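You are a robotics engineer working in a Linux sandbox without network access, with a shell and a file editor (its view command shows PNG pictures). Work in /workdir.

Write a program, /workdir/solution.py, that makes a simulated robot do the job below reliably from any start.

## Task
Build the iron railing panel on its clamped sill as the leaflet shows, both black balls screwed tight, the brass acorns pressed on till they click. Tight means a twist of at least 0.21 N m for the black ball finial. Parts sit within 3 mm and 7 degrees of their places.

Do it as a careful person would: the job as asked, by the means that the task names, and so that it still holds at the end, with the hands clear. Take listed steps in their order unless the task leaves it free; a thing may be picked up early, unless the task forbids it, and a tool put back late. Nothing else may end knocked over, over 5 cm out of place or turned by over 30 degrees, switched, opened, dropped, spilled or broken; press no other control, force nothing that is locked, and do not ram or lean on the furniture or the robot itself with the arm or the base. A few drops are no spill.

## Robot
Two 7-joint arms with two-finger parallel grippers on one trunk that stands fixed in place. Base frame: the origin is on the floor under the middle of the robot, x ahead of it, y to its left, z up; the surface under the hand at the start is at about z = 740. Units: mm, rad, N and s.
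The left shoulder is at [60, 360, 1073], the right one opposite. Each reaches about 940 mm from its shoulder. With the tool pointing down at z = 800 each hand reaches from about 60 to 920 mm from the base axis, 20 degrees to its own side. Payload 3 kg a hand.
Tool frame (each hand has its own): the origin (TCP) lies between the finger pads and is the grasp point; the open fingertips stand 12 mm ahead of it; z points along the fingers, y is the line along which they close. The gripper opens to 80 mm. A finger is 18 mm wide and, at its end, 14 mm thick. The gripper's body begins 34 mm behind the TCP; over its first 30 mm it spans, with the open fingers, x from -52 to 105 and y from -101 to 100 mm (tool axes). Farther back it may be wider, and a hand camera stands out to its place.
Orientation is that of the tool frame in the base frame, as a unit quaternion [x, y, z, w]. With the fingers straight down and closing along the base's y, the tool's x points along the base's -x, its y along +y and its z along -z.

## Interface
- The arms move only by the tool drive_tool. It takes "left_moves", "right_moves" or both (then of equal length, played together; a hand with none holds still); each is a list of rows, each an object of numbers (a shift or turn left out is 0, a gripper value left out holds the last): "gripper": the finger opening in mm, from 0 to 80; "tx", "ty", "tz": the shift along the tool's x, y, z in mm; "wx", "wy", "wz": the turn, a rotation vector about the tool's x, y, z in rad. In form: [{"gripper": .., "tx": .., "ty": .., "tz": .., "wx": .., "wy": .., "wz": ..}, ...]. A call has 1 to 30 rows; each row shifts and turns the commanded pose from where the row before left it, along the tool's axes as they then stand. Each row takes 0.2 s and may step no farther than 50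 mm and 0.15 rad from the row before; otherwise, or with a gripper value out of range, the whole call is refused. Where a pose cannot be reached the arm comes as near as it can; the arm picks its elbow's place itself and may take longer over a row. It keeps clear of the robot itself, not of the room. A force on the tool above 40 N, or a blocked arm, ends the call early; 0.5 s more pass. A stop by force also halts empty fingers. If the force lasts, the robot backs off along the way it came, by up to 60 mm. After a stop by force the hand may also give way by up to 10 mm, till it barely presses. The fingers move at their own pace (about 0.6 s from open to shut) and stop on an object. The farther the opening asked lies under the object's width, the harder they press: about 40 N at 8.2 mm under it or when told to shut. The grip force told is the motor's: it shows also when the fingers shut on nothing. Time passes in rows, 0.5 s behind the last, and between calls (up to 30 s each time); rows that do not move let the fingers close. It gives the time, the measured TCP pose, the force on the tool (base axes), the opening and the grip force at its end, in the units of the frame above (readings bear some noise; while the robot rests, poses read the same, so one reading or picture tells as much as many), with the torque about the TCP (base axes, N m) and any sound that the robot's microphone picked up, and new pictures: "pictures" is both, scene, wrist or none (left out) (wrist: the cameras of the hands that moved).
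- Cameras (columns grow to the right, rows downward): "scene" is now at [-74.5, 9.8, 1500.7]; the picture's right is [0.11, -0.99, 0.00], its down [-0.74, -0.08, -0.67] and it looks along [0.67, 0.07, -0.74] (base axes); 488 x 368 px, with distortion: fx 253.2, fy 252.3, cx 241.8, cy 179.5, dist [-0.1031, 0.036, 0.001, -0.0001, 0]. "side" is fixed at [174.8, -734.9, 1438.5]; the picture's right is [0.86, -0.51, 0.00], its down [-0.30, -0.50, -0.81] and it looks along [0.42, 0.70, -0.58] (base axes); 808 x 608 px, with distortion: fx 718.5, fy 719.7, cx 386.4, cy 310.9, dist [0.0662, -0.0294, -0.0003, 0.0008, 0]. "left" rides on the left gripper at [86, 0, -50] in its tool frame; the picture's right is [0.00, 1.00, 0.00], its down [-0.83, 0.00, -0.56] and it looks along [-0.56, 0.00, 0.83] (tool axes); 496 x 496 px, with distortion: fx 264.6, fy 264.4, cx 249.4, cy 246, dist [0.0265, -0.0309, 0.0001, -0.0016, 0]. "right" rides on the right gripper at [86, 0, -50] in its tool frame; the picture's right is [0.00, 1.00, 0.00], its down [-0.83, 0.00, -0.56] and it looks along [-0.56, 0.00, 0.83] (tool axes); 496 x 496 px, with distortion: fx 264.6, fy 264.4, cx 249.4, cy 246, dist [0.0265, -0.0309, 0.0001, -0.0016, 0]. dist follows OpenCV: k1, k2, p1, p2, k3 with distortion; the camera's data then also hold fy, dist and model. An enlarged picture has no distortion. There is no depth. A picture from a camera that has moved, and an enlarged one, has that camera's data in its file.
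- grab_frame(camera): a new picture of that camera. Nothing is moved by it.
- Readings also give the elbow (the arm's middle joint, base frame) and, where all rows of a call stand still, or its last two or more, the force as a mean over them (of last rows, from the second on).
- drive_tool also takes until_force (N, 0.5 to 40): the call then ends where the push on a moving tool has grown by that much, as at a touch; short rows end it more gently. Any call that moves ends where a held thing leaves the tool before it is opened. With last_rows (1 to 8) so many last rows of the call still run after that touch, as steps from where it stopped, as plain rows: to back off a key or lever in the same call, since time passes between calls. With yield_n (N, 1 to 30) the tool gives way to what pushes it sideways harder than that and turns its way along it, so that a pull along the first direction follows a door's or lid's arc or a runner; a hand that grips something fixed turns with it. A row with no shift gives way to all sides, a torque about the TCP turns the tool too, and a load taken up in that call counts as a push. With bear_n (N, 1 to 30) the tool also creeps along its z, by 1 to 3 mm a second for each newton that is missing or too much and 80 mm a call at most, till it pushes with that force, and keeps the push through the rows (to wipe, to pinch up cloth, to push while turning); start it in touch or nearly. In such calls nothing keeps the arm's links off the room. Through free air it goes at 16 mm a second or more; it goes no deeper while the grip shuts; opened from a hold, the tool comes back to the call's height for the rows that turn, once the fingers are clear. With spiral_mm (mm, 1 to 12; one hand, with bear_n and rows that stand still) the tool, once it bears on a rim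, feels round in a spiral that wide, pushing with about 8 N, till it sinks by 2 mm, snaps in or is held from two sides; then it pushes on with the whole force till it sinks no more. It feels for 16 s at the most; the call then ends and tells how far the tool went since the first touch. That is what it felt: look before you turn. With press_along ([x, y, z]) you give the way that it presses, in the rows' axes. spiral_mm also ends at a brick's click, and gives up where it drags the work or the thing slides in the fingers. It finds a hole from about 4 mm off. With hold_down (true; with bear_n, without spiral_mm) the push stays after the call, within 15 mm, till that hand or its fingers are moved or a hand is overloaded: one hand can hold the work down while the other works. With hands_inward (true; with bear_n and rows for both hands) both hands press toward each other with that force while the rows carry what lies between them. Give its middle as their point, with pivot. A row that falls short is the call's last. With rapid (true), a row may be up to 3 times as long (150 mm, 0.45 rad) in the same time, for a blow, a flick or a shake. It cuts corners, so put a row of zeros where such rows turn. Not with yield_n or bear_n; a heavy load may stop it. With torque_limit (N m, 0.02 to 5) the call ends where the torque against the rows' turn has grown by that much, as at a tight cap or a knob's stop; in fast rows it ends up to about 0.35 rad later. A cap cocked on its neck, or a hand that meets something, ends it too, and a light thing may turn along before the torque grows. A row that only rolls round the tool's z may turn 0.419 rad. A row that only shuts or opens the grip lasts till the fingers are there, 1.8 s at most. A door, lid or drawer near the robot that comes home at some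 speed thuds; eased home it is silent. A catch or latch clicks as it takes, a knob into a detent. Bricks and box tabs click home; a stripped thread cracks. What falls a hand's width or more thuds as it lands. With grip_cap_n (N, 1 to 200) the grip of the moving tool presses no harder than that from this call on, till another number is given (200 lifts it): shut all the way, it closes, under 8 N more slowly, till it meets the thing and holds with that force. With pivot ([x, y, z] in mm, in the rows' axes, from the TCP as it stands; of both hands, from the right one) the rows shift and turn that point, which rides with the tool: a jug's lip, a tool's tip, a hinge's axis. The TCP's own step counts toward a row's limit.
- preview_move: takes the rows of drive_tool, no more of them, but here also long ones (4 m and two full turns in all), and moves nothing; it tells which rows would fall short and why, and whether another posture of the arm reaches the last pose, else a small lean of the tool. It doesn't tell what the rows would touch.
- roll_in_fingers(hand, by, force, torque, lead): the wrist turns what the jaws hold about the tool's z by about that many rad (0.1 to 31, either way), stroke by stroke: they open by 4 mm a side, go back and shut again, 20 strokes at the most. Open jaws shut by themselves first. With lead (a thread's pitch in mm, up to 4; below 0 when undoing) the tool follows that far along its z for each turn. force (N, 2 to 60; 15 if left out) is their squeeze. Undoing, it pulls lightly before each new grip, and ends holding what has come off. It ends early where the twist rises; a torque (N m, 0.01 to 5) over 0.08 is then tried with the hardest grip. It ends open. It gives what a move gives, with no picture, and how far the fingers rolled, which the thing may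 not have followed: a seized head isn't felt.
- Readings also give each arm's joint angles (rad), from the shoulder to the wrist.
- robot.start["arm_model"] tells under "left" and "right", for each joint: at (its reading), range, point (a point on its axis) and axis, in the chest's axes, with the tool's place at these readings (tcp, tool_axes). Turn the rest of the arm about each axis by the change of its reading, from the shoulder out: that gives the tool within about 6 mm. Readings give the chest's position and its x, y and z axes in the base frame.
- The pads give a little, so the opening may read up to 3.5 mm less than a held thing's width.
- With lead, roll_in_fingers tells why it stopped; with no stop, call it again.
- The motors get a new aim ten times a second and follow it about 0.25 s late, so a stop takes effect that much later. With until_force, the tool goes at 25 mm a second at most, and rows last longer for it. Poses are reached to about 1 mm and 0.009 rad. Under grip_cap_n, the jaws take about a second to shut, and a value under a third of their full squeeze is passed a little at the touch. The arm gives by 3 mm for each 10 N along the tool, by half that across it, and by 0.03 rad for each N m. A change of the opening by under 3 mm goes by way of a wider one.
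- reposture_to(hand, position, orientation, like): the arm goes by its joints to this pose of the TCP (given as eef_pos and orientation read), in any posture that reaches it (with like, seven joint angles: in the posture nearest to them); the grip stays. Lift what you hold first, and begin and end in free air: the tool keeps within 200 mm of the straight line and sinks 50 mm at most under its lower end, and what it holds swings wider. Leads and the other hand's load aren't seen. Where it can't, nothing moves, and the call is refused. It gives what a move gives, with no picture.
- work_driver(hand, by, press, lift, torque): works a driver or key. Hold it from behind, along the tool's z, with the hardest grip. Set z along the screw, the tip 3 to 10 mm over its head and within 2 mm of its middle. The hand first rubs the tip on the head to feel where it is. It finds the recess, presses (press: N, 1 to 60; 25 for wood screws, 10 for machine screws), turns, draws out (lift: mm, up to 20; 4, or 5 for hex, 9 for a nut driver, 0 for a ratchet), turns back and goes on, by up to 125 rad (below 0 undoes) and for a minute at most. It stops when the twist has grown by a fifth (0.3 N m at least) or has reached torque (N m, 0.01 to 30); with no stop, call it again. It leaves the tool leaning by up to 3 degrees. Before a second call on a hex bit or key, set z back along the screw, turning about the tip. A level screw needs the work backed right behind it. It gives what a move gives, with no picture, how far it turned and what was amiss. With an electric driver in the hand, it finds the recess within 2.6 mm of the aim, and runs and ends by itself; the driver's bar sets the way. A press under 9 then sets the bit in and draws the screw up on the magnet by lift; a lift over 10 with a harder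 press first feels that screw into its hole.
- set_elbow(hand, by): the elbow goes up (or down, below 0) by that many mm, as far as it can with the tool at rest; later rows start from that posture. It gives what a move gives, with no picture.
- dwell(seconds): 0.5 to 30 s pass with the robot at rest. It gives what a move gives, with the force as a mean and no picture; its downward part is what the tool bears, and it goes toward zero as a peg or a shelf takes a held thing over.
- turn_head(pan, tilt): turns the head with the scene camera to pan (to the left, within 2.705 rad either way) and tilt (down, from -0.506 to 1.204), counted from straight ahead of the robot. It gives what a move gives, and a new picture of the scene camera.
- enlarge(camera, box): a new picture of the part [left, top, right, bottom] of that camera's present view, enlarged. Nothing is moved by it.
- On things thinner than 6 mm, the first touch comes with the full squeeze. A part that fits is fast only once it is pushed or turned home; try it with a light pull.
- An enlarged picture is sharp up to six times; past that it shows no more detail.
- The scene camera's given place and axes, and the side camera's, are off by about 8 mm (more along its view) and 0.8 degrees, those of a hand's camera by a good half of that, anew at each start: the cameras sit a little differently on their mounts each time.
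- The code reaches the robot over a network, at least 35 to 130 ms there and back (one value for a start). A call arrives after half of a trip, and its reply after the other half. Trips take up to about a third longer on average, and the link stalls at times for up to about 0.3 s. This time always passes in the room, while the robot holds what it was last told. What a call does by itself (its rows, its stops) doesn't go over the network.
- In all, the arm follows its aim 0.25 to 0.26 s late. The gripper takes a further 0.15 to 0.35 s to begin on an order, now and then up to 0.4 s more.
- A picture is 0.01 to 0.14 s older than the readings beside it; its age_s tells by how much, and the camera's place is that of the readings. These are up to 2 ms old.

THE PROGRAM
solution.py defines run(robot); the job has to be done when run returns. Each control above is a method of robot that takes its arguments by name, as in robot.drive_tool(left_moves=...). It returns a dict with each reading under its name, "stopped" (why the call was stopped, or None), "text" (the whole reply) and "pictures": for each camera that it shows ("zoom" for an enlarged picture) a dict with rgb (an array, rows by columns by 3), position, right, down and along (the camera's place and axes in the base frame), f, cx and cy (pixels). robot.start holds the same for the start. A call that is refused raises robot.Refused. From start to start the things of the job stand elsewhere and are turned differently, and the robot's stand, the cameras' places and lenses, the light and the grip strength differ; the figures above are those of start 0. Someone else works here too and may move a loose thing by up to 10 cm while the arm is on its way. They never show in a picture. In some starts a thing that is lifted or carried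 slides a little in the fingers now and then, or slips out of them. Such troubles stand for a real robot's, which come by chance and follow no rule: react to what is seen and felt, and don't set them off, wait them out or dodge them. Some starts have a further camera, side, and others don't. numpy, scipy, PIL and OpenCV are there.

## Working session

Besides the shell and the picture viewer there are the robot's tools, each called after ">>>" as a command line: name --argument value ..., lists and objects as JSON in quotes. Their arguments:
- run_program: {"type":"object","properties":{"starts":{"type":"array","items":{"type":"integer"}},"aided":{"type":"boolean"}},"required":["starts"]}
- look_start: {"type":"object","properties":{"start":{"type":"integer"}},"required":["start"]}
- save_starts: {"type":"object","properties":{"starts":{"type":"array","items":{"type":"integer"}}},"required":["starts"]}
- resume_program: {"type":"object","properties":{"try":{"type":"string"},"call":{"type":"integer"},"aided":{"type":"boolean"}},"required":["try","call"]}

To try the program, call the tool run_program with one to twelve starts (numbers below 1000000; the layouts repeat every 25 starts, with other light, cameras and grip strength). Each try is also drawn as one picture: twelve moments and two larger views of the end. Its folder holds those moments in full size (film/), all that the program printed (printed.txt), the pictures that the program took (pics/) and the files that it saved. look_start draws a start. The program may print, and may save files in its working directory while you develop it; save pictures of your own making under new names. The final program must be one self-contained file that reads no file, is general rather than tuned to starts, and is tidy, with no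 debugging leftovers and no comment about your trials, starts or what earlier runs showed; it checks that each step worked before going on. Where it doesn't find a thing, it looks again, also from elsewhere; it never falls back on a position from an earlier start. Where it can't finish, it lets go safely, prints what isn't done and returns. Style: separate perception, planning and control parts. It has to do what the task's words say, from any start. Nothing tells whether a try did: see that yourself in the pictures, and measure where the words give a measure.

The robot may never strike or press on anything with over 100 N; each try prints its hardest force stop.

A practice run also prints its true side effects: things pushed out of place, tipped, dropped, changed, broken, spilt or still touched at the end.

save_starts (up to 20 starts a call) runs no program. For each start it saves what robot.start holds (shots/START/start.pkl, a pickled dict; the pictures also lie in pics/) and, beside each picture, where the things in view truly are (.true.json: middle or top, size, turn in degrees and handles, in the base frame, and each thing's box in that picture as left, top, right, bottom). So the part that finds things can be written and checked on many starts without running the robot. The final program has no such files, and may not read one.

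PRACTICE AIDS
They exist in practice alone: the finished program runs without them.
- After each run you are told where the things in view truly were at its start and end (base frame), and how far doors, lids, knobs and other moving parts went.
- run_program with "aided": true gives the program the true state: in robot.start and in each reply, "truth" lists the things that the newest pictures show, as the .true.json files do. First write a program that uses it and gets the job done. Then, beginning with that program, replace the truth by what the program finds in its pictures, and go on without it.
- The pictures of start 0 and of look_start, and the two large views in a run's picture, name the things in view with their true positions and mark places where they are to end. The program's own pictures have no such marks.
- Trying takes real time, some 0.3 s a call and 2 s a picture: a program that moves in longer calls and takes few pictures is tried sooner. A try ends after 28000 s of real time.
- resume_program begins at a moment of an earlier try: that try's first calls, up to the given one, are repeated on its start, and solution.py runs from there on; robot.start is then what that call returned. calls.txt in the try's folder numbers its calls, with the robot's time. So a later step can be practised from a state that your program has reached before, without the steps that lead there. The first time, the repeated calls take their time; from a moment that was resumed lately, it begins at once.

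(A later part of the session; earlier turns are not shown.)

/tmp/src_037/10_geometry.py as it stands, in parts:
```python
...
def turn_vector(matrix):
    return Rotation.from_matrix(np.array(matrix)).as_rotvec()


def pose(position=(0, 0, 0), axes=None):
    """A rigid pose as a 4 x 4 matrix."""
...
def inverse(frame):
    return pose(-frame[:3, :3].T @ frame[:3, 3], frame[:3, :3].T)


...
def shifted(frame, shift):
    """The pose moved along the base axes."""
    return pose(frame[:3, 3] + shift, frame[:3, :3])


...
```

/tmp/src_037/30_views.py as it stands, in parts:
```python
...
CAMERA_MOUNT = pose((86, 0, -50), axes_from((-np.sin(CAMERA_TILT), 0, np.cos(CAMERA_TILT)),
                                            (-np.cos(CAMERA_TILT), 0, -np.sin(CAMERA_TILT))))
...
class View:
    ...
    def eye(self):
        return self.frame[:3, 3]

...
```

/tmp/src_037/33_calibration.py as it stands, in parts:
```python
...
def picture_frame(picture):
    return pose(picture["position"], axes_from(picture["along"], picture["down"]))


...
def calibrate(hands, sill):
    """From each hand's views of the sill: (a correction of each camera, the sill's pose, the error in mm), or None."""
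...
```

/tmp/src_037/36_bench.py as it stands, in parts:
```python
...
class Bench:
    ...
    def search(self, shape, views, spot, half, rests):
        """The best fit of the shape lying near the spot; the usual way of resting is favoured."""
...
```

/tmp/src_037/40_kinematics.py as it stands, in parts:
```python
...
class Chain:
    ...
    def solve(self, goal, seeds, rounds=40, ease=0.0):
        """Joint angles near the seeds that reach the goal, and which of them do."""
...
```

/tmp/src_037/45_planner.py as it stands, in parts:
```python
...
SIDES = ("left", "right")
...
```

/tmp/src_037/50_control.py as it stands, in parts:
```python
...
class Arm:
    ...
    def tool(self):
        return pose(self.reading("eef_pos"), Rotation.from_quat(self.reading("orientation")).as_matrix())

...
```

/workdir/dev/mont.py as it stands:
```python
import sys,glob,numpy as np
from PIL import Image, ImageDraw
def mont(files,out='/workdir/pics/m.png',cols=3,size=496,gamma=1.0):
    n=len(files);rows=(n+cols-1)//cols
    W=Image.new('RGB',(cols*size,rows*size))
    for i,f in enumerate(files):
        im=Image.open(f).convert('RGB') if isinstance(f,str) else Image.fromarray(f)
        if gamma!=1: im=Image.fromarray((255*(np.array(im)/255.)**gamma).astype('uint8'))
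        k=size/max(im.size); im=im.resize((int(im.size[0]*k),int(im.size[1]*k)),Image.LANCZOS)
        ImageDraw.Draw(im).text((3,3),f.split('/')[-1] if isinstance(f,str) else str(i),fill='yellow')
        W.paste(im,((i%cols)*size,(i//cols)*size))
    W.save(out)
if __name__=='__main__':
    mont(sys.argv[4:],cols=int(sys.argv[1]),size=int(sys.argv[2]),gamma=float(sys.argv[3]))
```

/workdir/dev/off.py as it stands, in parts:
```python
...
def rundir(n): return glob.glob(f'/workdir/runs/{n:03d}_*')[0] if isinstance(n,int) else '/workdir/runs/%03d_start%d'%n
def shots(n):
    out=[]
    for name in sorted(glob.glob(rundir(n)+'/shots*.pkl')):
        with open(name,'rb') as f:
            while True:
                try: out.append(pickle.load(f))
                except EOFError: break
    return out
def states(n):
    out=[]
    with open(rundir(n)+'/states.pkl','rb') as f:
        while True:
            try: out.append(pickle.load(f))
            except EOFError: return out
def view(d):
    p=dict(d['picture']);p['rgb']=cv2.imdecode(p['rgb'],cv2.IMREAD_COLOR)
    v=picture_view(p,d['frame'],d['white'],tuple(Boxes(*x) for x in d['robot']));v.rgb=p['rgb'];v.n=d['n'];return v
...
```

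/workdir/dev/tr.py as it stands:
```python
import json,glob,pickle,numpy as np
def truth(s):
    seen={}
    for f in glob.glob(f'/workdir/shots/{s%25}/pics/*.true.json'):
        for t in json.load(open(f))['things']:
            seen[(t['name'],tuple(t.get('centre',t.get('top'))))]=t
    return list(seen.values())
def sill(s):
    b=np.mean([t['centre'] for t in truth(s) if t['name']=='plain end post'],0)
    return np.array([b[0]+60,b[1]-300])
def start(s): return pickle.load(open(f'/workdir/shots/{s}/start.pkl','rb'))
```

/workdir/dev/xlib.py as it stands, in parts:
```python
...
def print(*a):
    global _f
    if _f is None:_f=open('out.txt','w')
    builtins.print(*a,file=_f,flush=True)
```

```bash
cd /workdir/dev; cat > t60.py <<'EOF'
from off import *
key=(37,155)
S=shots(key);st=states(key)[0]
for d in S[:52]:
    told=picture_frame(d['picture'])
    if d['name']=='scene': print(d['n'],'scene');continue
    t=told@inverse(CAMERA_MOUNT);tool=d['tools'][d['name']]
    print(d['n'],d['call'],d['name'],told[:3,3],'along',told[:3,2],'right',told[:3,0],'off',t[:3,3]-tool[:3,3],turn_vector(t[:3,:3]@tool[:3,:3].T)*1000,d['joints'][d['name']])
EOF
python3 t60.py
```

```text
0 scene
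1 8 right [ 388.1  -86.3 1106.9] along [ 0.1   0.   -0.99] right [0. 1. 0.] off [-1.22 -0.16  0.71] [ 2.22 -0.88  1.72] [0.36 0.07 0.17 2.07 0.23 1.43 0.45]
2 11 right [325.  -31.3 885.4] along [ 0.57 -0.38 -0.73] right [0.56 0.83 0.  ] off [-1.33 -0.35  0.5 ] [ 0.29 -1.05  0.71] [ 0.54  0.13  0.13  2.6  -0.45  0.39  1.68]
3 14 right [314.9 -92.8 953.6] along [ 0.48  0.   -0.88] right [-0.  1.  0.] off [-1.47 -0.27  1.03] [-0.1  -0.88  2.32] [0.43 0.01 0.23 2.57 0.1  0.64 0.57]
4 17 right [ 365.  -144.   900.4] along [ 0.33  0.34 -0.88] right [-0.72  0.7  -0.  ] off [-1.61 -0.13  0.87] [ 2.21 -1.07  0.66] [ 0.48  0.21  0.16  2.48 -0.1   0.55 -0.08]
5 20 right [ 380.5 -218.2  982.3] along [ 0.14  0.5  -0.85] right [-0.96  0.27  0.  ] off [-1.57 -0.13  1.01] [ 1.54 -2.38  2.79] [ 0.42 -0.15  0.17  2.65 -0.01  0.67 -0.71]
6 23 right [ 450.6 -196.2  898.9] along [-0.21  0.61 -0.77] right [-0.95 -0.33 -0.  ] off [-1.36 -0.89  0.95] [ 2.41 -1.25  1.31] [ 0.44  0.11  0.16  2.61  0.21  0.4  -1.5 ]
7 26 right [ 458.2 -141.   979.3] along [-0.19  0.22 -0.96] right [-0.75 -0.67 -0.  ] off [-1.34 -0.37  0.75] [1.91 0.1  1.02] [ 0.55  0.    0.16  2.56 -0.52  0.64 -1.16]
8 30 right [ 306.  -110.3 1119.5] along [ 0.1  -0.   -0.99] right [-0.  1. -0.] off [-1.33 -0.09  1.01] [ 1.19 -1.52  0.88] [ 0.44 -0.18  0.13  2.34  0.28  1.42  0.45]
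9 33 right [ 506.2 -140.2 1119.9] along [ 0.1  -0.   -0.99] right [ 0.  1. -0.] off [-1.19 -0.15  0.98] [ 1.33 -0.82  1.22] [0.32 0.32 0.03 1.7  0.16 1.59 0.33]
10 36 right [ 531.3 -349.7 1104.3] along [ 0.3   0.   -0.96] right [0. 1. 0.] off [-1.15 -0.09  1.26] [ 1.03 -0.72  1.86] [ 0.12  0.19 -0.11  1.89  0.03  1.36  0.  ]
11 39 right [ 306.2 -471.4 1119.9] along [ 0.1   0.   -0.99] right [-0.  1.  0.] off [-1.19 -0.3   1.04] [ 1.82 -0.09  1.2 ] [-0.11 -0.36 -0.16  2.5  -0.17  1.48 -0.19]
12 42 right [ 506.  -470.3 1119.5] along [ 0.1   0.   -0.99] right [-0.  1.  0.] off [-1.32 -0.14  1.06] [ 0.7  -0.53  2.45] [-0.07  0.23 -0.13  1.83 -0.06  1.58 -0.18]
13 46 left [ 378.9  -80.4 1100.8] along [ 0.1   0.   -0.99] right [-0.01  1.    0.  ] off [-1.87 -0.04 -5.91] [ 0.11 -1.13  1.26] [0.57 0.35 0.21 1.71 0.27 1.45 0.7 ]
14 49 left [ 342.9 -129.8  898.2] along [ 0.43  0.3  -0.85] right [-0.57  0.82  0.  ] off [ 0.34  0.13 -6.54] [0.68 0.77 0.34] [ 0.72  0.4   0.17  2.16 -0.04  0.59  1.51]
15 52 left [277.9 -83.  923.6] along [ 0.64  0.   -0.76] right [-0.  1.  0.] off [ 1.67 -0.18 -5.93] [-0.27 -0.61  2.53] [ 0.75  0.24  0.22  2.3  -0.26  0.56  1.18]
16 55 left [361.5 -31.3 893.7] along [ 0.33 -0.34 -0.88] right [ 0.72  0.7  -0.  ] off [ 0.44 -0.71 -6.53] [ 0.79 -2.7   1.96] [ 0.69  0.47  0.21  2.05 -0.13  0.73  0.18]
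17 58 left [376.5  43.1 974.9] along [ 0.14 -0.5  -0.85] right [ 0.96  0.27 -0.  ] off [ 0.29 -0.39 -6.78] [ 1.53 -1.67  2.51] [ 0.56  0.15  0.31  2.28 -0.09  0.76 -0.36]
18 61 left [446.9  19.5 892.2] along [-0.21 -0.61 -0.77] right [ 0.95 -0.32 -0.  ] off [ 0.24 -1.69 -6.45] [ 2.01 -0.21  2.44] [ 0.58  0.36  0.27  2.24 -0.01  0.5  -1.06]
19 64 left [455.7 -33.2 972.3] along [-0.2  -0.22 -0.95] right [ 0.75 -0.67 -0.  ] off [ 1.11  0.53 -6.61] [ 2.14 -1.71  1.12] [ 0.79  0.32  0.19  2.09 -0.46  0.86 -1.01]
20 68 left [ 304.6  -20.3 1118.6] along [ 0.1   0.   -0.99] right [0. 1. 0.] off [-2.18  0.02 -5.69] [ 1.04 -0.91  2.34] [0.65 0.05 0.12 2.07 0.34 1.4  0.65]
21 71 left [ 505.   -20.1 1118.5] along [ 0.1 -0.  -1. ] right [-0.  1. -0.] off [-1.96  0.17 -5.79] [0.44 0.36 1.47] [0.45 0.56 0.15 1.33 0.2  1.67 0.58]
22 74 left [ 604.9  200.1 1118.7] along [ 0.1  0.  -1. ] right [0. 1. 0.] off [-1.81  0.08 -5.89] [2.83 0.49 0.48] [0.2  0.6  0.04 1.25 0.09 1.78 0.23]
23 77 left [ 504.1  319.9 1118.8] along [ 0.1   0.   -0.99] right [0. 1. 0.] off [-2.17 -0.06 -6.01] [-0.57 -1.12  2.08] [ 0.1   0.19 -0.03  1.85  0.03  1.59  0.06]
24 80 left [ 304.3  319.4 1118.6] along [ 0.1   0.   -0.99] right [-0.  1. -0.] off [-2.18 -0.08 -6.01] [ 1.29 -1.02  2.18] [ 0.11 -0.41 -0.01  2.53  0.05  1.51  0.09]
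25 scene
26 85 right [ 388.6  -86.4 1107.3] along [ 0.1   0.01 -1.  ] right [-0.    1.    0.01] off [-1.21  0.08  1.1 ] [ 0.9  -1.37  1.68] [0.36 0.08 0.17 2.07 0.24 1.44 0.44]
27 88 right [324.1 -18.8 885.7] along [ 0.56 -0.38 -0.73] right [ 0.56  0.83 -0.  ] off [-1.42 -0.03  1.02] [-0.3  -1.18  0.71] [ 0.56  0.15  0.14  2.58 -0.44  0.41  1.69]
28 91 right [278.6 -79.7 929.9] along [ 0.64  0.   -0.77] right [0. 1. 0.] off [-1.85 -0.26  1.04] [ 0.46 -0.25  1.04] [ 0.52 -0.05  0.22  2.72 -0.14  0.4   0.87]
29 94 right [ 363.9 -131.6  901.1] along [ 0.33  0.34 -0.88] right [-0.72  0.7  -0.  ] off [-1.46 -0.4   1.25] [1.91 0.5  0.76] [ 0.51  0.22  0.15  2.46 -0.09  0.56 -0.06]
30 97 right [ 378.8 -206.3  982.3] along [ 0.14  0.5  -0.85] right [-0.96  0.27  0.  ] off [-1.49 -0.07  0.96] [1.27 0.14 1.5 ] [ 0.44 -0.13  0.17  2.63 -0.01  0.68 -0.68]
31 100 right [ 449.9 -184.   898.6] along [-0.21  0.61 -0.76] right [-0.95 -0.32  0.  ] off [-1.33 -0.42  0.87] [ 0.22 -0.93  1.07] [ 0.45  0.12  0.17  2.59  0.2   0.41 -1.46]
32 103 right [ 457.4 -128.7  978.5] along [-0.2   0.22 -0.96] right [-0.75 -0.67 -0.  ] off [-1.06 -0.27  0.55] [ 2.31 -1.22  2.29] [ 0.57  0.02  0.16  2.53 -0.51  0.65 -1.15]
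33 107 right [ 306.  -110.8 1119.2] along [ 0.1  0.  -1. ] right [-0.  1.  0.] off [-1.16 -0.2   0.87] [ 1.46 -0.75  1.45] [ 0.45 -0.18  0.11  2.34  0.28  1.42  0.45]
34 110 right [ 505.9 -140.6 1119.7] along [ 0.1  0.  -1. ] right [-0.  1.  0.] off [-1.3   0.    1.15] [ 1.58 -0.35  2.49] [0.33 0.32 0.02 1.7  0.16 1.59 0.32]
35 113 right [ 531.1 -350.5 1104.5] along [ 0.29  0.   -0.96] right [-0.  1.  0.] off [-1.46 -0.09  1.08] [ 0.3  -0.5   0.51] [ 0.13  0.19 -0.13  1.88  0.03  1.37 -0.  ]
36 116 right [ 305.  -470.2 1119. ] along [ 0.1   0.   -0.99] right [0. 1. 0.] off [-1.35  0.12  1.23] [2.38 0.62 2.01] [-0.1  -0.36 -0.16  2.51 -0.17  1.48 -0.18]
37 119 right [ 505.  -470.4 1119.3] along [ 0.1   0.   -0.99] right [0. 1. 0.] off [-1.32 -0.36  0.84] [2.45 0.33 2.32] [-0.06  0.23 -0.13  1.83 -0.06  1.57 -0.18]
38 123 left [ 379.   -79.  1100.3] along [ 0.11  0.   -0.99] right [0. 1. 0.] off [-2.04  0.16 -5.85] [ 2.76 -1.79  2.16] [0.57 0.35 0.21 1.71 0.27 1.45 0.7 ]
39 126 left [ 347.8 -125.3  898. ] along [ 0.43  0.3  -0.85] right [-0.57  0.82 -0.  ] off [ 0.5   0.19 -6.16] [-0.63 -0.42  1.76] [ 0.72  0.4   0.15  2.17 -0.03  0.58  1.49]
40 129 left [283.  -78.1 922.8] along [ 0.64  0.   -0.77] right [-0.  1.  0.] off [ 1.55 -0.2  -5.96] [ 0.81 -0.26  2.14] [ 0.75  0.24  0.2   2.3  -0.25  0.56  1.16]
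41 132 left [366.6 -28.1 894.1] along [ 0.34 -0.34 -0.88] right [0.71 0.7  0.  ] off [ 0.28 -0.23 -6.18] [ 0.27 -1.15  0.64] [ 0.69  0.47  0.2   2.05 -0.13  0.73  0.18]
42 135 left [381.3  46.4 975.2] along [ 0.14 -0.51 -0.85] right [ 0.96  0.27 -0.  ] off [ 0.47 -0.59 -6.51] [0.52 0.22 1.6 ] [ 0.55  0.15  0.3   2.28 -0.09  0.76 -0.38]
43 138 left [451.3  23.2 891.9] along [-0.21 -0.61 -0.76] right [ 0.95 -0.32  0.  ] off [-0.01 -1.48 -6.39] [ 1.28 -0.83  0.88] [ 0.57  0.36  0.27  2.24 -0.01  0.5  -1.07]
44 141 left [460.5 -30.  972.6] along [-0.2  -0.22 -0.95] right [ 0.75 -0.66 -0.  ] off [ 0.95  0.48 -6.31] [ 1.44 -0.67  1.75] [ 0.78  0.32  0.19  2.09 -0.46  0.86 -1.02]
45 145 left [ 305.7  -20.2 1119.1] along [ 0.1  0.  -1. ] right [-0.  1.  0.] off [-1.77 -0.22 -5.77] [1.27 0.09 0.55] [0.64 0.05 0.13 2.07 0.34 1.4  0.65]
46 148 left [ 505.9  -20.  1118.9] along [ 0.1 -0.  -1. ] right [-0.  1. -0.] off [-2.03 -0.14 -5.83] [ 0.73 -0.78  1.82] [0.46 0.56 0.14 1.33 0.2  1.68 0.57]
47 151 left [ 605.4  200.  1118.7] along [ 0.1   0.   -0.99] right [-0.  1.  0.] off [-1.85  0.01 -5.96] [ 0.47 -0.12  1.35] [0.2  0.6  0.02 1.25 0.1  1.78 0.23]
48 154 left [ 504.9  319.6 1118.3] along [ 0.1   0.   -0.99] right [-0.  1.  0.] off [-2.24 -0.1  -5.85] [-0.23 -0.34  2.66] [ 0.1   0.2  -0.04  1.85  0.04  1.59  0.06]
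49 157 left [ 304.9  319.9 1118.3] along [ 0.1  -0.   -0.99] right [-0.  1. -0.] off [-1.94 -0.15 -6.15] [ 1.35 -0.31  0.99] [ 0.12 -0.4  -0.02  2.53  0.05  1.51  0.09]
50 161 right [ 430.9 -235.7  890.2] along [ 0.34 -0.   -0.94] right [ 0.  1. -0.] off [-1.5   0.13  0.63] [-0.55 -0.79  0.62] [0.23 0.32 0.03 2.35 0.08 0.71 0.19]
51 166 right [ 561.2 -281.4  868.9] along [-0.53  0.3  -0.79] right [-0.5  -0.87  0.  ] off [-0.99 -0.15  0.52] [ 2.   -1.25  1.04] [ 0.17  0.22  0.1   2.56  0.04  0.4  -2.39]
```

```bash
cd /workdir/dev; cat > t61.py <<'EOF'
from off import *
import re
for dname in sorted(glob.glob('/workdir/runs/03[3-7]_*')):
    m=re.search(r'(\d+)_start(\d+)',dname);key=(int(m[1]),int(m[2]))
    try:
        S=[]
        with open(dname+'/shots00.pkl','rb') as f:
            for _ in range(40):
                try:S.append(pickle.load(f))
                except EOFError:break
    except FileNotFoundError: continue
    out=[]
    for side in SIDES:
        A=[];y=[]
        for d in S:
            if d['name']!=side: continue
            t=picture_frame(d['picture'])@inverse(CAMERA_MOUNT);tool=d['tools'][side]
            A.append(np.hstack([np.eye(3),tool[:3,:3]]));y.append(t[:3,3]-tool[:3,3])
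        if len(A)<6: out.append('-');continue
        A=np.vstack(A);y=np.concatenate(y)
        x=np.linalg.lstsq(A,y,rcond=None)[0]
        out.append('%s a %s b %s rms %.2f'%(side[0],x[:3].round(1),x[3:].round(1),np.std(A@x-y)))
    print(key,*out)
EOF
python3 t61.py; grep -n "CAMERA_MOUNT =" -A2 ../src/*.py; grep -n "offset\b\|offsets\|seen_at" ../src/*.py
```

```text
(34, 506) l a [ 0.4 -0.1 -0.2] b [ 0.2 -0.  -0.3] rms 0.17 r a [-0.7 -1.   0.5] b [ 0.2 -0.1 -0.3] rms 0.15
(34, 585) l a [-0.1  0.3  0. ] b [ 0.2  0.1 -0.1] rms 0.15 r a [ 1.  -0.3  0.5] b [ 0.2  0.1 -0.3] rms 0.14
(34, 590) l a [-0.4  0.1 -0.5] b [ 0.2  0.1 -0.5] rms 0.11 r a [0.5 1.2 0.4] b [ 0.2 -0.  -0.5] rms 0.15
(34, 596) l a [ 0.3  0.1 -0.3] b [ 0.2  0.1 -0.4] rms 0.15 r a [-0.5 -1.3  0.2] b [ 0.2  0.2 -0.6] rms 0.13
(34, 597) l a [-0.4  0.2 -0.4] b [ 0.4  0.  -0.4] rms 0.13 r a [0.7 1.  0.4] b [ 0.2 -0.1 -0.4] rms 0.14
(34, 69) l a [ 0.1  0.3 -0.3] b [ 0.2  0.1 -0.6] rms 0.14 r a [ 0.8 -0.7  0.3] b [ 0.2  0.1 -0.5] rms 0.18
(34, 79) l a [-0.4 -0.  -0.4] b [ 0.2  0.  -0.5] rms 0.15 r a [0.5 1.2 0.4] b [ 0.2  0.1 -0.4] rms 0.15
(34, 82) l a [ 0.2 -0.3 -0.3] b [ 0.3  0.  -0.5] rms 0.12 r a [-1.2  0.2  0.4] b [ 0.2  0.  -0.5] rms 0.14
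(34, 86) l a [ 0.1  0.3 -0.5] b [ 0.2  0.  -0.7] rms 0.15 r a [ 0.6 -0.6  0.3] b [ 0.2  0.  -0.5] rms 0.15
(34, 87) l a [-0.3 -0.2 -0.3] b [ 0.3 -0.  -0.5] rms 0.14 r a [-0.1  0.9  0.3] b [ 0.2 -0.1 -0.5] rms 0.15
(34, 93) l a [ 0.3 -0.1 -0.5] b [ 0.3 -0.  -0.6] rms 0.17 r a [-0.7 -1.2  0.6] b [ 0.3 -0.  -0.2] rms 0.15
(34, 99) l a [ 0.2  0.4 -0.4] b [ 0.3 -0.1 -0.4] rms 0.15 r a [ 1.  -0.6  0.4] b [ 0.2  0.  -0.4] rms 0.16
(35, 100) l a [-0.3  0.3 -0.2] b [ 0.1  0.1 -0.3] rms 0.16 r a [1.2 0.4 0.4] b [ 0.2 -0.  -0.4] rms 0.16
(35, 101) l a [ 0.2 -0.2 -0. ] b [ 0.1  0.2 -0.2] rms 0.15 r a [-1.1 -0.1  0.4] b [ 0.2  0.1 -0.3] rms 0.16
(35, 102) l a [ 0.3  0.2 -0. ] b [ 0.2  0.1 -0.1] rms 0.13 r a [-0.3 -0.8  0.2] b [ 0.2  0.1 -0.5] rms 0.15
(35, 103) l a [ 0.1  0.3 -0.4] b [ 0.2 -0.1 -0.5] rms 0.14 r a [ 1.3 -0.8  0.4] b [ 0.2 -0.  -0.5] rms 0.15
(35, 105) l a [-0.   0.2 -0.1] b [ 0.3 -0.  -0.3] rms 0.13 r a [ 0.8 -0.   0.3] b [ 0.1 -0.  -0.4] rms 0.16
(35, 108) l a [ 0.3  0.3 -0.3] b [ 0.2 -0.  -0.4] rms 0.15 r a [ 0.6 -0.9  0.4] b [ 0.1  0.  -0.5] rms 0.15
(35, 109) l a [ 0.2 -0.2 -0. ] b [ 0.1 -0.  -0.2] rms 0.14 r a [-1.  -0.6  0.2] b [ 0.3  0.  -0.5] rms 0.13
(35, 113) l a [ 0.2 -0.2 -0. ] b [ 0.2 -0.1 -0.3] rms 0.16 r a [-0.8 -0.5  0.3] b [ 0.2  0.  -0.4] rms 0.16
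(35, 114) l a [-0.2 -0.1 -0.3] b [ 0.2  0.  -0.5] rms 0.20 r a [-0.4  0.9  0.1] b [ 0.2  0.  -0.7] rms 0.15
(35, 116) l a [ 0.3  0.1 -0. ] b [ 0.1 -0.1 -0.3] rms 0.16 r a [ 0.1 -1.   0.3] b [ 0.2 -0.1 -0.5] rms 0.12
(35, 117) l a [-0.1 -0.3 -0.4] b [ 0.3 -0.  -0.6] rms 0.15 r a [-0.6  0.8  0.5] b [ 0.2 -0.1 -0.3] rms 0.13
(35, 597) l a [-0.3  0.2 -0.1] b [ 0.4 -0.1 -0.1] rms 0.18 r a [0.6 1.1 0.4] b [ 0.2 -0.1 -0.5] rms 0.13
(36, 120) l a [-0.4  0.1 -0.7] b [ 0.3  0.2 -0.8] rms 0.13 r a [1.1 0.8 0.3] b [ 0.2 -0.  -0.6] rms 0.17
(36, 123) l a [-0.2  0.1 -0.2] b [ 0.2  0.  -0.5] rms 0.14 r a [0.7 0.7 0.4] b [ 0.2 -0.1 -0.4] rms 0.14
(36, 125) l a [-0.3 -0.3 -0.3] b [ 0.1  0.2 -0.4] rms 0.14 r a [-0.9  1.1  0.4] b [ 0.2  0.1 -0.4] rms 0.13
(36, 127) l a [ 0.2  0.  -0.2] b [ 0.1  0.1 -0.4] rms 0.11 r a [-0.5 -0.9  0.3] b [ 0.2  0.1 -0.5] rms 0.13
(36, 128) l a [ 0.1 -0.3 -0.4] b [ 0.2 -0.2 -0.6] rms 0.14 r a [-1.  -0.1  0.6] b [ 0.2 -0.1 -0.2] rms 0.17
(36, 131) l a [ 0.4 -0.2 -0.4] b [ 0.2 -0.  -0.5] rms 0.15 r a [-1.2 -0.6  0.4] b [ 0.2 -0.1 -0.5] rms 0.16
(36, 133) l a [ 0.2 -0.2 -0.4] b [ 0.3  0.  -0.4] rms 0.17 r a [-1.  -0.9  0.5] b [ 0.2 -0.1 -0.3] rms 0.16
(36, 134) l a [-0.3  0.2 -0.2] b [ 0.2 -0.1 -0.3] rms 0.13 r a [1.  0.9 0.2] b [ 0.2 -0.  -0.7] rms 0.16
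(36, 135) l a [-0.1 -0.4 -0.3] b [ 0.2  0.  -0.3] rms 0.16 r a [-1.   1.   0.3] b [ 0.3  0.  -0.5] rms 0.15
(36, 137) l a [-0.3 -0.1 -0.3] b [ 0.3  0.  -0.4] rms 0.15 r a [-0.2  1.1  0.3] b [ 0.2  0.1 -0.5] rms 0.16
(36, 140) l a [-0.2 -0.2 -0.4] b [ 0.2  0.2 -0.5] rms 0.14 r a [-0.8  1.1  0.2] b [ 0.2  0.1 -0.7] rms 0.15
(36, 144) l a [-0.   0.2 -0. ] b [ 0.2  0.1 -0.2] rms 0.15 r a [ 1.1 -0.1  0.2] b [ 0.3  0.1 -0.7] rms 0.14
(37, 151) l a [-0.2  0.2 -0.2] b [ 0.2  0.  -0.3] rms 0.14 r a [1.3 0.2 0.2] b [ 0.2 -0.  -0.7] rms 0.13
(37, 154) l a [-0.4  0.  -0.4] b [ 0.2 -0.  -0.5] rms 0.15 r a [0.7 1.1 0.4] b [ 0.2 -0.  -0.4] rms 0.14
(37, 155) l a [ 0.3 -0.2 -0.2] b [-0.7  0.2  6.1] rms 0.18 r a [-1.3 -0.2  0.5] b [ 0.2  0.1 -0.4] rms 0.16
(37, 157) l a [ 0.3 -0.  -0.6] b [ 0.2 -0.1 -0.6] rms 0.15 r a [-0.5 -1.2  0.3] b [ 0.2 -0.1 -0.4] rms 0.12
(37, 161) l a [-0.3  0.1 -0.2] b [ 0.1  0.1 -0.3] rms 0.15 r a [0.1 1.1 0. ] b [ 0.3 -0.1 -0.8] rms 0.15
(37, 163) l a [-0.1 -0.3 -0.7] b [ 0.2  0.1 -0.6] rms 0.16 r a [-1.3  0.6  0.5] b [ 0.1  0.  -0.4] rms 0.16
(37, 164) l a [ 0.3 -0.2 -0.3] b [ 0.2  0.1 -0.5] rms 0.13 r a [-1.  -0.4  0.3] b [ 0.2  0.1 -0.5] rms 0.15
(37, 166) l a [-0.3  0.1 -0.4] b [ 0.2 -0.1 -0.5] rms 0.16 r a [0.5 0.8 0.1] b [ 0.2  0.  -0.6] rms 0.13
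(37, 168) l a [-0.2  0.3 -0.1] b [ 0.2  0.1 -0.3] rms 0.16 r a [0.9 0.2 0.6] b [ 0.2 -0.  -0.1] rms 0.13
(37, 171) l a [-0.   0.3 -0.3] b [ 0.3 -0.1 -0.5] rms 0.15 r a [1.2 0.4 0.3] b [ 0.2 -0.1 -0.5] rms 0.14
(37, 172) l a [ 0.1 -0.3 -0.2] b [ 0.3  0.1 -0.4] rms 0.15 r a [-1.   0.6  0.5] b [ 0.1  0.1 -0.4] rms 0.15
(37, 174) l a [ 0.1 -0.4 -0.5] b [ 0.3 -0.1 -0.7] rms 0.16 r a [-1.   0.3  0.4] b [ 0.2  0.  -0.5] rms 0.14
../src/30_views.py:6:CAMERA_MOUNT = pose((86, 0, -50), axes_from((-np.sin(CAMERA_TILT), 0, np.cos(CAMERA_TILT)),
../src/30_views.py-7-                                            (-np.cos(CAMERA_TILT), 0, -np.sin(CAMERA_TILT))))
../src/30_views.py-8-
../src/10_geometry.py:146:        offset = self.centre[i] - other.centre[j]
../src/10_geometry.py:147:        line = offset
../src/10_geometry.py:151:            line = offset + np.einsum("pk,pki->pi", np.clip(np.einsum("pi,pki->pk", near - offset, mine),
../src/10_geometry.py:157:        gap = (np.abs(ways @ offset[..., None]) - np.abs(ways @ self.axes[i]) @ self.half[i][..., None]
../src/30_views.py:89:        offset = (self.eye - centre) / pixel
../src/30_views.py:91:                    (focal, focal, columns + offset[0], rows - offset[1]), valid=self.shows(points, 1),
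../src/30_views.py:127:    size, offset = boxes.half + boxes.radius[:, None], boxes.centre - eye
../src/30_views.py:128:    bound, distance = (size ** 2).sum(axis=1), (offset ** 2).sum(axis=1)
../src/30_views.py:129:    ray, box = np.nonzero((distance - np.maximum(rays @ offset.T, 0) ** 2 < bound))
../src/30_views.py:130:    start = -np.einsum("mi,mij->mj", offset, boxes.axes)[box]
../src/30_views.py:208:    offset = best - reach + np.clip(0.5 * (a - c) / np.minimum(a - 2 * b + c, -1e-6), -0.5, 0.5)
../src/30_views.py:209:    return np.where(seen & (b > 0.3) & (weight[index, best] > 0), offset, np.nan), seen
../src/30_views.py:244:            offset, _ = find_edges(sight, shape.colour, pixels, normals, int(max(2, reach * scale)))
../src/30_views.py:245:            ok = np.isfinite(offset)
../src/30_views.py:246:            found.append((sight.view, points[ok], normals[ok], (pixels * normals).sum(axis=1)[ok] + offset[ok],
../src/30_views.py:270:        offset, seen = find_edges(sight, shape.colour, sight.view.project(apply(frame, points)), normals,
../src/30_views.py:274:        agree += np.nansum(1 / (1 + (offset / slack) ** 4))
../src/47_grasps.py:291:        for offset in TOUCH_OFFSETS.get(part.shape.name, (0,)):
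../src/47_grasps.py:292:            spot = centre + offset * along + EZ * 200
../src/47_grasps.py:297:                touches.append((abs(lean) + 1.5 * abs(offset) / part.shape.reach, touch))
../src/50_control.py:34:        self.aim = self.seen_at = self.tool
../src/60_eyes.py:12:    offset = frame[:3, 3] - place[:3, 3]
../src/60_eyes.py:14:    return (np.linalg.norm(offset[:2]) < (3.5 if shape in FINIALS else 2.5) and abs(offset[2]) < 2.5
../src/60_eyes.py:25:        self.offsets = {side: [] for side in SIDES}
../src/60_eyes.py:29:    def offset(self, side):
../src/60_eyes.py:31:        return np.mean(self.offsets[side], axis=0) if self.offsets[side] else np.zeros(3)
../src/60_eyes.py:90:        self.offsets[side].append(told[:3, 3] - arm.tool[:3, 3])
../src/60_eyes.py:91:        arm.seen_at = shifted(told, -self.offset(side))
../src/60_eyes.py:92:        view = self.view_of(side, picture, self.camera(side, arm.seen_at))
../src/60_eyes.py:99:            view.frame = self.camera(side, shifted(view.told, -self.offset(side)))
../src/60_eyes.py:281:        tool = arm.seen_at
../src/75_hands.py:68:        offset = inverse(planned) @ hold
../src/75_hands.py:69:        return nudged(planned, np.r_[offset[:3, 3] * (1, 0, 1), turn_vector(offset[:3, :3]) * (0, 1, 0)])
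```

```bash
cd /workdir/dev; cat > t62.py <<'EOF'
from off import *
import re
from scipy.spatial.transform import Rotation as R
for f in sorted(glob.glob('/workdir/shots/*/start.pkl'),key=lambda f:int(f.split('/')[-2])):
    s=pickle.load(open(f,'rb'))
    out=[];big=False
    for side in SIDES:
        tool=pose(s[side+'_eef_pos'],R.from_quat(s[side+'_orientation']).as_matrix())
        m=inverse(tool)@picture_frame(s['pictures'][side])
        out.append(m[:3,3].round(1));big|=np.abs(m[:3,3]-(86,0,-50)).max()>2.2
    if big: print(f,out)
print(s.keys());print(s['text'][:3000])
EOF
python3 t62.py; ls /workdir/shots | wc -l; ls /workdir/runs/037_start155/pics | head; cat /workdir/runs/037_start155/pics/*left*.json | head -30
```

```text
/workdir/shots/539/start.pkl [array([ 83.6,   0.1, -47.5]), array([ 86.6,  -1.3, -50.8])]
/workdir/shots/566/start.pkl [array([ 83.4,   0. , -46.7]), array([ 87.1,  -0.5, -50.5])]
dict_keys(['stopped', 'text', 'time_s', 'left_eef_pos', 'left_orientation', 'left_wrist_force', 'left_wrist_torque', 'left_finger_gap', 'left_finger_force', 'left_joint angles', 'left_elbow', 'right_eef_pos', 'right_orientation', 'right_wrist_force', 'right_wrist_torque', 'right_finger_gap', 'right_finger_force', 'right_joint angles', 'right_elbow', 'chest position', 'chest axes', 'head pan, tilt', 'pictures', 'arm_model'])
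time_s: 0.0
left_eef_pos: [534.0, 192.2, 1048.6]
left_orientation: [0.0, 1.0, 0.0, 0.0]
left_wrist_force: [-0.1, -0.1, 0.4]
left_wrist_torque: [0.0, 0.0, -0.02]
left_finger_gap: 79.9
left_finger_force: 0.1
left_joint angles: [0.255, -0.108, 0.082, 2.257, 0.01, 0.993, 0.332]
left_elbow: [103.3, 342.4, 1395.4]
right_eef_pos: [556.7, -277.3, 1075.7]
right_orientation: [0.0, 1.0, 0.0, 0.0]
right_wrist_force: [-0.6, 0.1, -0.3]
right_wrist_torque: [0.01, 0.0, 0.01]
right_finger_gap: 80.2
right_finger_force: 0.1
right_joint angles: [0.098, -0.133, 0.065, 2.21, 0.01, 1.065, 0.157]
right_elbow: [99.1, -353.1, 1397.6]
chest position: [-0.2, 0.2, 1073.0]
chest axes: [[1.0, 0.0, 0.0], [0.0, 1.0, 0.0], [0.0, 0.0, 1.0]]
head pan, tilt: [-0.065, 0.869]
125
000_left.json
000_left.png
000_right.json
000_right.png
000_scene.json
000_scene.png
000_side.json
000_side.png
006_scene.json
006_scene.png
{"position": [571.0, 212.2, 1095.9], "right": [-0.001, 1.0, 0.0009], "down": [0.8265, 0.0003, 0.5628], "along": [0.5628, 0.0014, -0.8265], "f": 264.6, "cx": 249.4, "cy": 246.0, "fy": 264.4, "dist": [0.0265, -0.0309, 0.0001, -0.0016, 0], "model": "radial", "age_s": 0.032}{"position": [342.9, -129.8, 898.2], "right": [-0.5657, 0.8246, 0.0044], "down": [0.7034, 0.4798, 0.5244], "along": [0.4302, 0.2998, -0.8515], "f": 264.6, "cx": 249.4, "cy": 246.0, "fy": 264.4, "dist": [0.0265, -0.0309, 0.0001, -0.0016, 0], "model": "radial", "age_s": 0.036}{"position": [277.9, -83.0, 923.6], "right": [-0.0007, 1.0, 0.0038], "down": [0.765, -0.0019, 0.6441], "along": [0.6441, 0.0034, -0.765], "f": 264.6, "cx": 249.4, "cy": 246.0, "fy": 264.4, "dist": [0.0265, -0.0309, 0.0001, -0.0016, 0], "model": "radial", "age_s": 0.024}{"position": [361.5, -31.3, 893.7], "right": [0.7171, 0.6969, -0.0003], "down": [0.6117, -0.6294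, 0.4792], "along": [0.3338, -0.3439, -0.8778], "f": 264.6, "cx": 249.4, "cy": 246.0, "fy": 264.4, "dist": [0.0265, -0.0309, 0.0001, -0.0016, 0], "model": "radial", "age_s": 0.027}{"position": [446.9, 19.5, 892.2], "right": [0.9469, -0.3216, -0.0005], "down": [-0.246, -0.7253, 0.643], "along": [-0.2071, -0.6087, -0.7658], "f": 264.6, "cx": 249.4, "cy": 246.0, "fy": 264.4, "dist": [0.0265, -0.0309, 0.0001, -0.0016, 0], "model": "radial", "age_s": 0.027}{"position": [347.8, -125.3, 898.0], "right": [-0.567, 0.8237, -0.0017], "down": [0.7005, 0.4833, 0.5252], "along": [0.4334, 0.2966, -0.851], "f": 264.6, "cx": 249.4, "cy": 246.0, "fy": 264.4, "dist": [0.0265, -0.0309, 0.0001, -0.0016, 0], "model": "radial", "age_s": 0.033}{"position": [366.6, -28.1, 894.1], "right": [0.7126, 0.7015, 0.0042], "down": [0.6154, -0.628, 0.4764], "along": [0.3369, -0.337, -0.8792], "f": 264.6, "cx": 249.4, "cy": 246.0, "fy": 264.4, "dist": [0.0265, -0.0309, 0.0001, -0.0016, 0], "model": "radial", "age_s": 0.053}{"position": [451.3, 23.2, 891.9], "right": [0.9467, -0.3219, 0.0019], "down": [-0.2473, -0.7236, 0.6443], "along": [-0.206, -0.6105, -0.7647], "f": 264.6, "cx": 249.4, "cy": 246.0, "fy": 264.4, "dist": [0.0265, -0.0309, 0.0001, -0.0016, 0], "model": "radial", "age_s": 0.05}{"position": [321.2, -0.2, 846.7], "right": [0.9982, 0.0592, -0.0013], "down": [0.0499, -0.828, 0.5585], "along": [0.032, -0.5576, -0.8295], "f": 264.6, "cx": 249.4, "cy": 246.0, "fy": 264.4, "dist": [0.0265, -0.0309, 0.0001, -0.0016, 0], "model": "radial", "age_s": 0.026}
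```

>>> save_starts --starts '[155,151]'

```text
shots/155: start.pkl, pics/000_scene.true.json, pics/000_right.true.json, pics/000_left.true.json, pics/000_side.true.json
shots/151: start.pkl, pics/000_scene.true.json, pics/000_right.true.json, pics/000_left.true.json, pics/000_side.true.json
```

```bash
cd /workdir/dev; cat > t63.py <<'EOF'
from off import *
import re
res=[]
for key in [(37,155),(37,151),(37,154),(37,157),(37,161),(37,163),(37,164),(37,166),(36,120),(36,123)]:
    S=[]
    with open(rundir(key)+'/shots00.pkl','rb') as f:
        for _ in range(26):
            S.append(pickle.load(f))
    st=states(key)[0];sill=st['things'][0][1]
    row=[]
    for mode in ('told','read','ab'):
        hands=[]
        for side in ('right','left'):
            D=[d for d in S if d['name']==side]
            A=np.vstack([np.hstack([np.eye(3),d['tools'][side][:3,:3]]) for d in D])
            T=[picture_frame(d['picture'])@inverse(CAMERA_MOUNT) for d in D]
            y=np.concatenate([t[:3,3]-d['tools'][side][:3,3] for t,d in zip(T,D)])
            x=np.linalg.solve(A.T@A/0.15**2+np.diag(1/np.array([1,1,1,4,4,4.])**2),A.T@y/0.15**2)
            V=[]
            for d,t in list(zip(D,T))[:7]:
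                v=view(d)
                if mode=='told': f=shifted(t,-y.reshape(-1,3).mean(0))
                elif mode=='read': f=pose(d['tools'][side][:3,3],t[:3,:3])
                else: f=shifted(t,-x[:3]-t[:3,:3]@x[3:])
                v.frame=f@CAMERA_MOUNT;V.append(v)
            hands.append(V)
        r=calibrate(hands,sill)
        print(key,mode,r and ([(m[:3,3].round(1),(turn_vector(m[:3,:3])*1000).round(1)) for m in r[0]],r[1][:3,3],round(r[2],3)))
EOF
python3 t63.py | sed 's/array//g'
```

```text
(37, 155) told ([(([ 4. ,  4.7, -1.7]), ([15.1, 17.4,  5.8])), (([  0.1,   5.7, -14. ]), ([-3.1,  2.7,  8.6]))], ([415.22, -80.36, 743.02]), 0.423)
(37, 155) read ([(([4.4, 2.1, 0.4]), ([ 8.8, 17.5, -0.4])), (([  0.6,   6. , -11.7]), ([2.5, 2.6, 2.5]))], ([414.86, -80.08, 740.71]), 0.109)
(37, 155) ab ([(([4.4, 2.3, 0.3]), ([ 9.7, 17.4,  0.5])), (([  0.7,   6. , -11.7]), ([2.6, 2.5, 3.3]))], ([414.88, -80.06, 740.7 ]), 0.185)
(37, 151) told ([(([ 4. , -2.1,  8.7]), ([-10.9,   5.1,  -0.7])), (([-0. ,  5.5,  1.1]), ([-0.7, -0.9, -0.3]))], ([564.87, -30.45, 739.92]), 0.178)
(37, 151) read ([(([ 3.7, -2. ,  8.3]), ([-11. ,   6. ,  -0.7])), (([0.4, 5.5, 0.6]), ([-1.5, -2. , -0.4]))], ([564.92, -30.43, 740.44]), 0.136)
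(37, 151) ab ([(([ 3.9, -2. ,  8.2]), ([-11. ,   5.2,  -1.1])), (([0. , 5.7, 0.6]), ([-0.5, -1.1, -0.7]))], ([564.85, -30.48, 740.41]), 0.168)
(37, 154) told ([(([2.5, 0.5, 2.7]), ([-2.5,  5.5, -3.2])), (([ 1.6, -0.5, -4.1]), ([ 7. ,  5.6, -2.7]))], ([564.79, -80.4 , 740.09]), 0.131)
(37, 154) read ([(([2.4, 0.7, 2.1]), ([-2.2,  5.8, -2.5])), (([ 1.5, -0.2, -4.7]), ([ 7.6,  5.5, -1.7]))], ([564.77, -80.43, 740.67]), 0.145)
(37, 154) ab ([(([2.5, 0.6, 2.1]), ([-2.6,  5.6, -3.4])), (([ 1.6, -0.3, -4.6]), ([ 7.1,  5.5, -2.9]))], ([564.78, -80.42, 740.63]), 0.141)
(37, 157) told ([(([-2.4,  1.4,  3. ]), ([-5.3, -4.4,  7.3])), (([-2.1,  1.8,  1.8]), ([-1.9, -1. ,  2.6]))], ([564.78, -30.23, 739.98]), 0.149)
(37, 157) read ([(([-2.5,  1.8,  2.5]), ([-4.2, -4. ,  7.3])), (([-2.2,  2.1,  1.3]), ([-1.2, -1. ,  2.6]))], ([564.78, -30.25, 740.49]), 0.114)
(37, 157) ab ([(([-2.4,  1.6,  2.5]), ([-5. , -4.3,  7.2])), (([-2.3,  1.9,  1.3]), ([-2.1, -1. ,  2.5]))], ([564.74, -30.3 , 740.5 ]), 0.15)
(37, 161) told ([(([2.2, 4.7, 5.9]), ([-0.3, -5.1, -3.1])), (([-1.4,  4.2,  1.5]), ([-5.8,  2.2,  2.4]))], ([564.91,  20.  , 740.19]), 0.176)
(37, 161) read ([(([2.3, 4.8, 5.2]), ([-0.4, -5.5, -1.8])), (([-1.3,  4.5,  0.8]), ([-5.7,  1.4,  3.1]))], ([564.87,  19.97, 740.87]), 0.179)
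(37, 161) ab ([(([2.2, 4.6, 5.4]), ([-1. , -4.9, -2.3])), (([-1.3,  4.5,  1.1]), ([-5.3,  1.9,  3.1]))], ([564.91,  19.98, 740.7 ]), 0.157)
(37, 163) told ([(([-3.4,  2.2,  8.1]), ([-0.1, -3.2, -0.6])), (([-2. ,  1.6, -0.4]), ([-4. ,  3.4, -4.8]))], ([564.96, -80.09, 740.31]), 0.129)
(37, 163) read ([(([-3.5,  1.8,  8.3]), ([-1.5, -3. ,  1.3])), (([-1.7,  1.3, -0.3]), ([-4.3,  2.5, -2.9]))], ([565.06, -80.01, 740.07]), 0.121)
(37, 163) ab ([(([-3.4,  2.5,  7.7]), ([ 0.1, -3.2, -0.6])), (([-1.9,  1.7, -0.9]), ([-4.1,  3.3, -4.8]))], ([564.98, -80.03, 740.79]), 0.133)
(37, 164) told ([(([-2.6,  0.2,  9.3]), ([ -3.5, -10.9,   0. ])), (([ 2.6,  2.9, -1.5]), ([0.5, 1.7, 2.2]))], ([615.04,  19.64, 739.86]), 0.153)
(37, 164) read ([(([-2.8,  0.7,  8.5]), ([ -2.3, -10. ,  -2.2])), (([ 2.6,  3.3, -2.2]), ([1.2, 2.2, 0.1]))], ([615.02,  19.66, 740.65]), 0.137)
(37, 164) ab ([(([-2.6,  0.4,  8.7]), ([ -3.5, -10.8,   0.1])), (([ 2.7,  3.1, -2.1]), ([0.4, 1.5, 2.3]))], ([615.01,  19.66, 740.45]), 0.157)
(37, 166) told ([(([ 0.7,  0.8, 11.6]), ([-4.9,  1.6,  6.3])), (([ 2. , -1. ,  3.1]), ([-3.3,  2.4,  4.6]))], ([614.82,  19.68, 740.37]), 0.139)
(37, 166) read ([(([ 0.9,  0.6, 11.3]), ([-5.9,  0.6,  7.7])), (([ 2.2, -1.2,  2.7]), ([-3.6,  0.8,  5.6]))], ([614.75,  19.67, 740.59]), 0.125)
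(37, 166) ab ([(([ 0.7,  1. , 11. ]), ([-5. ,  1.5,  6.3])), (([ 1.9, -0.8,  2.5]), ([-3.2,  2.4,  4.5]))], ([614.74,  19.63, 741.02]), 0.142)
(36, 120) told ([(([-2.5, -2.2, -1.4]), ([-8.7,  3.6, 10.5])), (([ 5.3, -1.6,  3.2]), ([ 4.3,  5.9, -2.2]))], ([565.02, -80.28, 739.81]), 0.109)
(36, 120) read ([(([-2.6, -1.4, -2.4]), ([-6.8,  4.1, 10.7])), (([ 5.7, -1.3,  2.3]), ([ 4.4,  4.9, -2.3]))], ([565.03, -80.28, 740.82]), 0.14)
(36, 120) ab ([(([-2.6, -1.9, -2.1]), ([-8.4,  3.9,  9.8])), (([ 5.5, -1.4,  2.5]), ([ 4.1,  5.6, -2.9]))], ([565.04, -80.24, 740.56]), 0.131)
(36, 123) told ([(([ 2. , -0.1, -0.2]), ([-2.6,  3.4, -2.9])), (([ 1.8, -2.6, -0.8]), ([ 3.8,  6.6, -2.2]))], ([565.2 ,  19.69, 739.93]), 0.136)
(36, 123) read ([(([ 2.1,  0.2, -0.5]), ([-1.6,  3. , -2.6])), (([ 1.9, -2.7, -1. ]), ([ 3. ,  6.6, -1.8]))], ([565.17,  19.64, 740.21]), 0.117)
(36, 123) ab ([(([ 1.9,  0. , -0.6]), ([-2.6,  3.5, -3. ])), (([ 1.9, -2.4, -1.1]), ([ 3.8,  6.4, -2.3]))], ([565.21,  19.68, 740.35]), 0.141)
```

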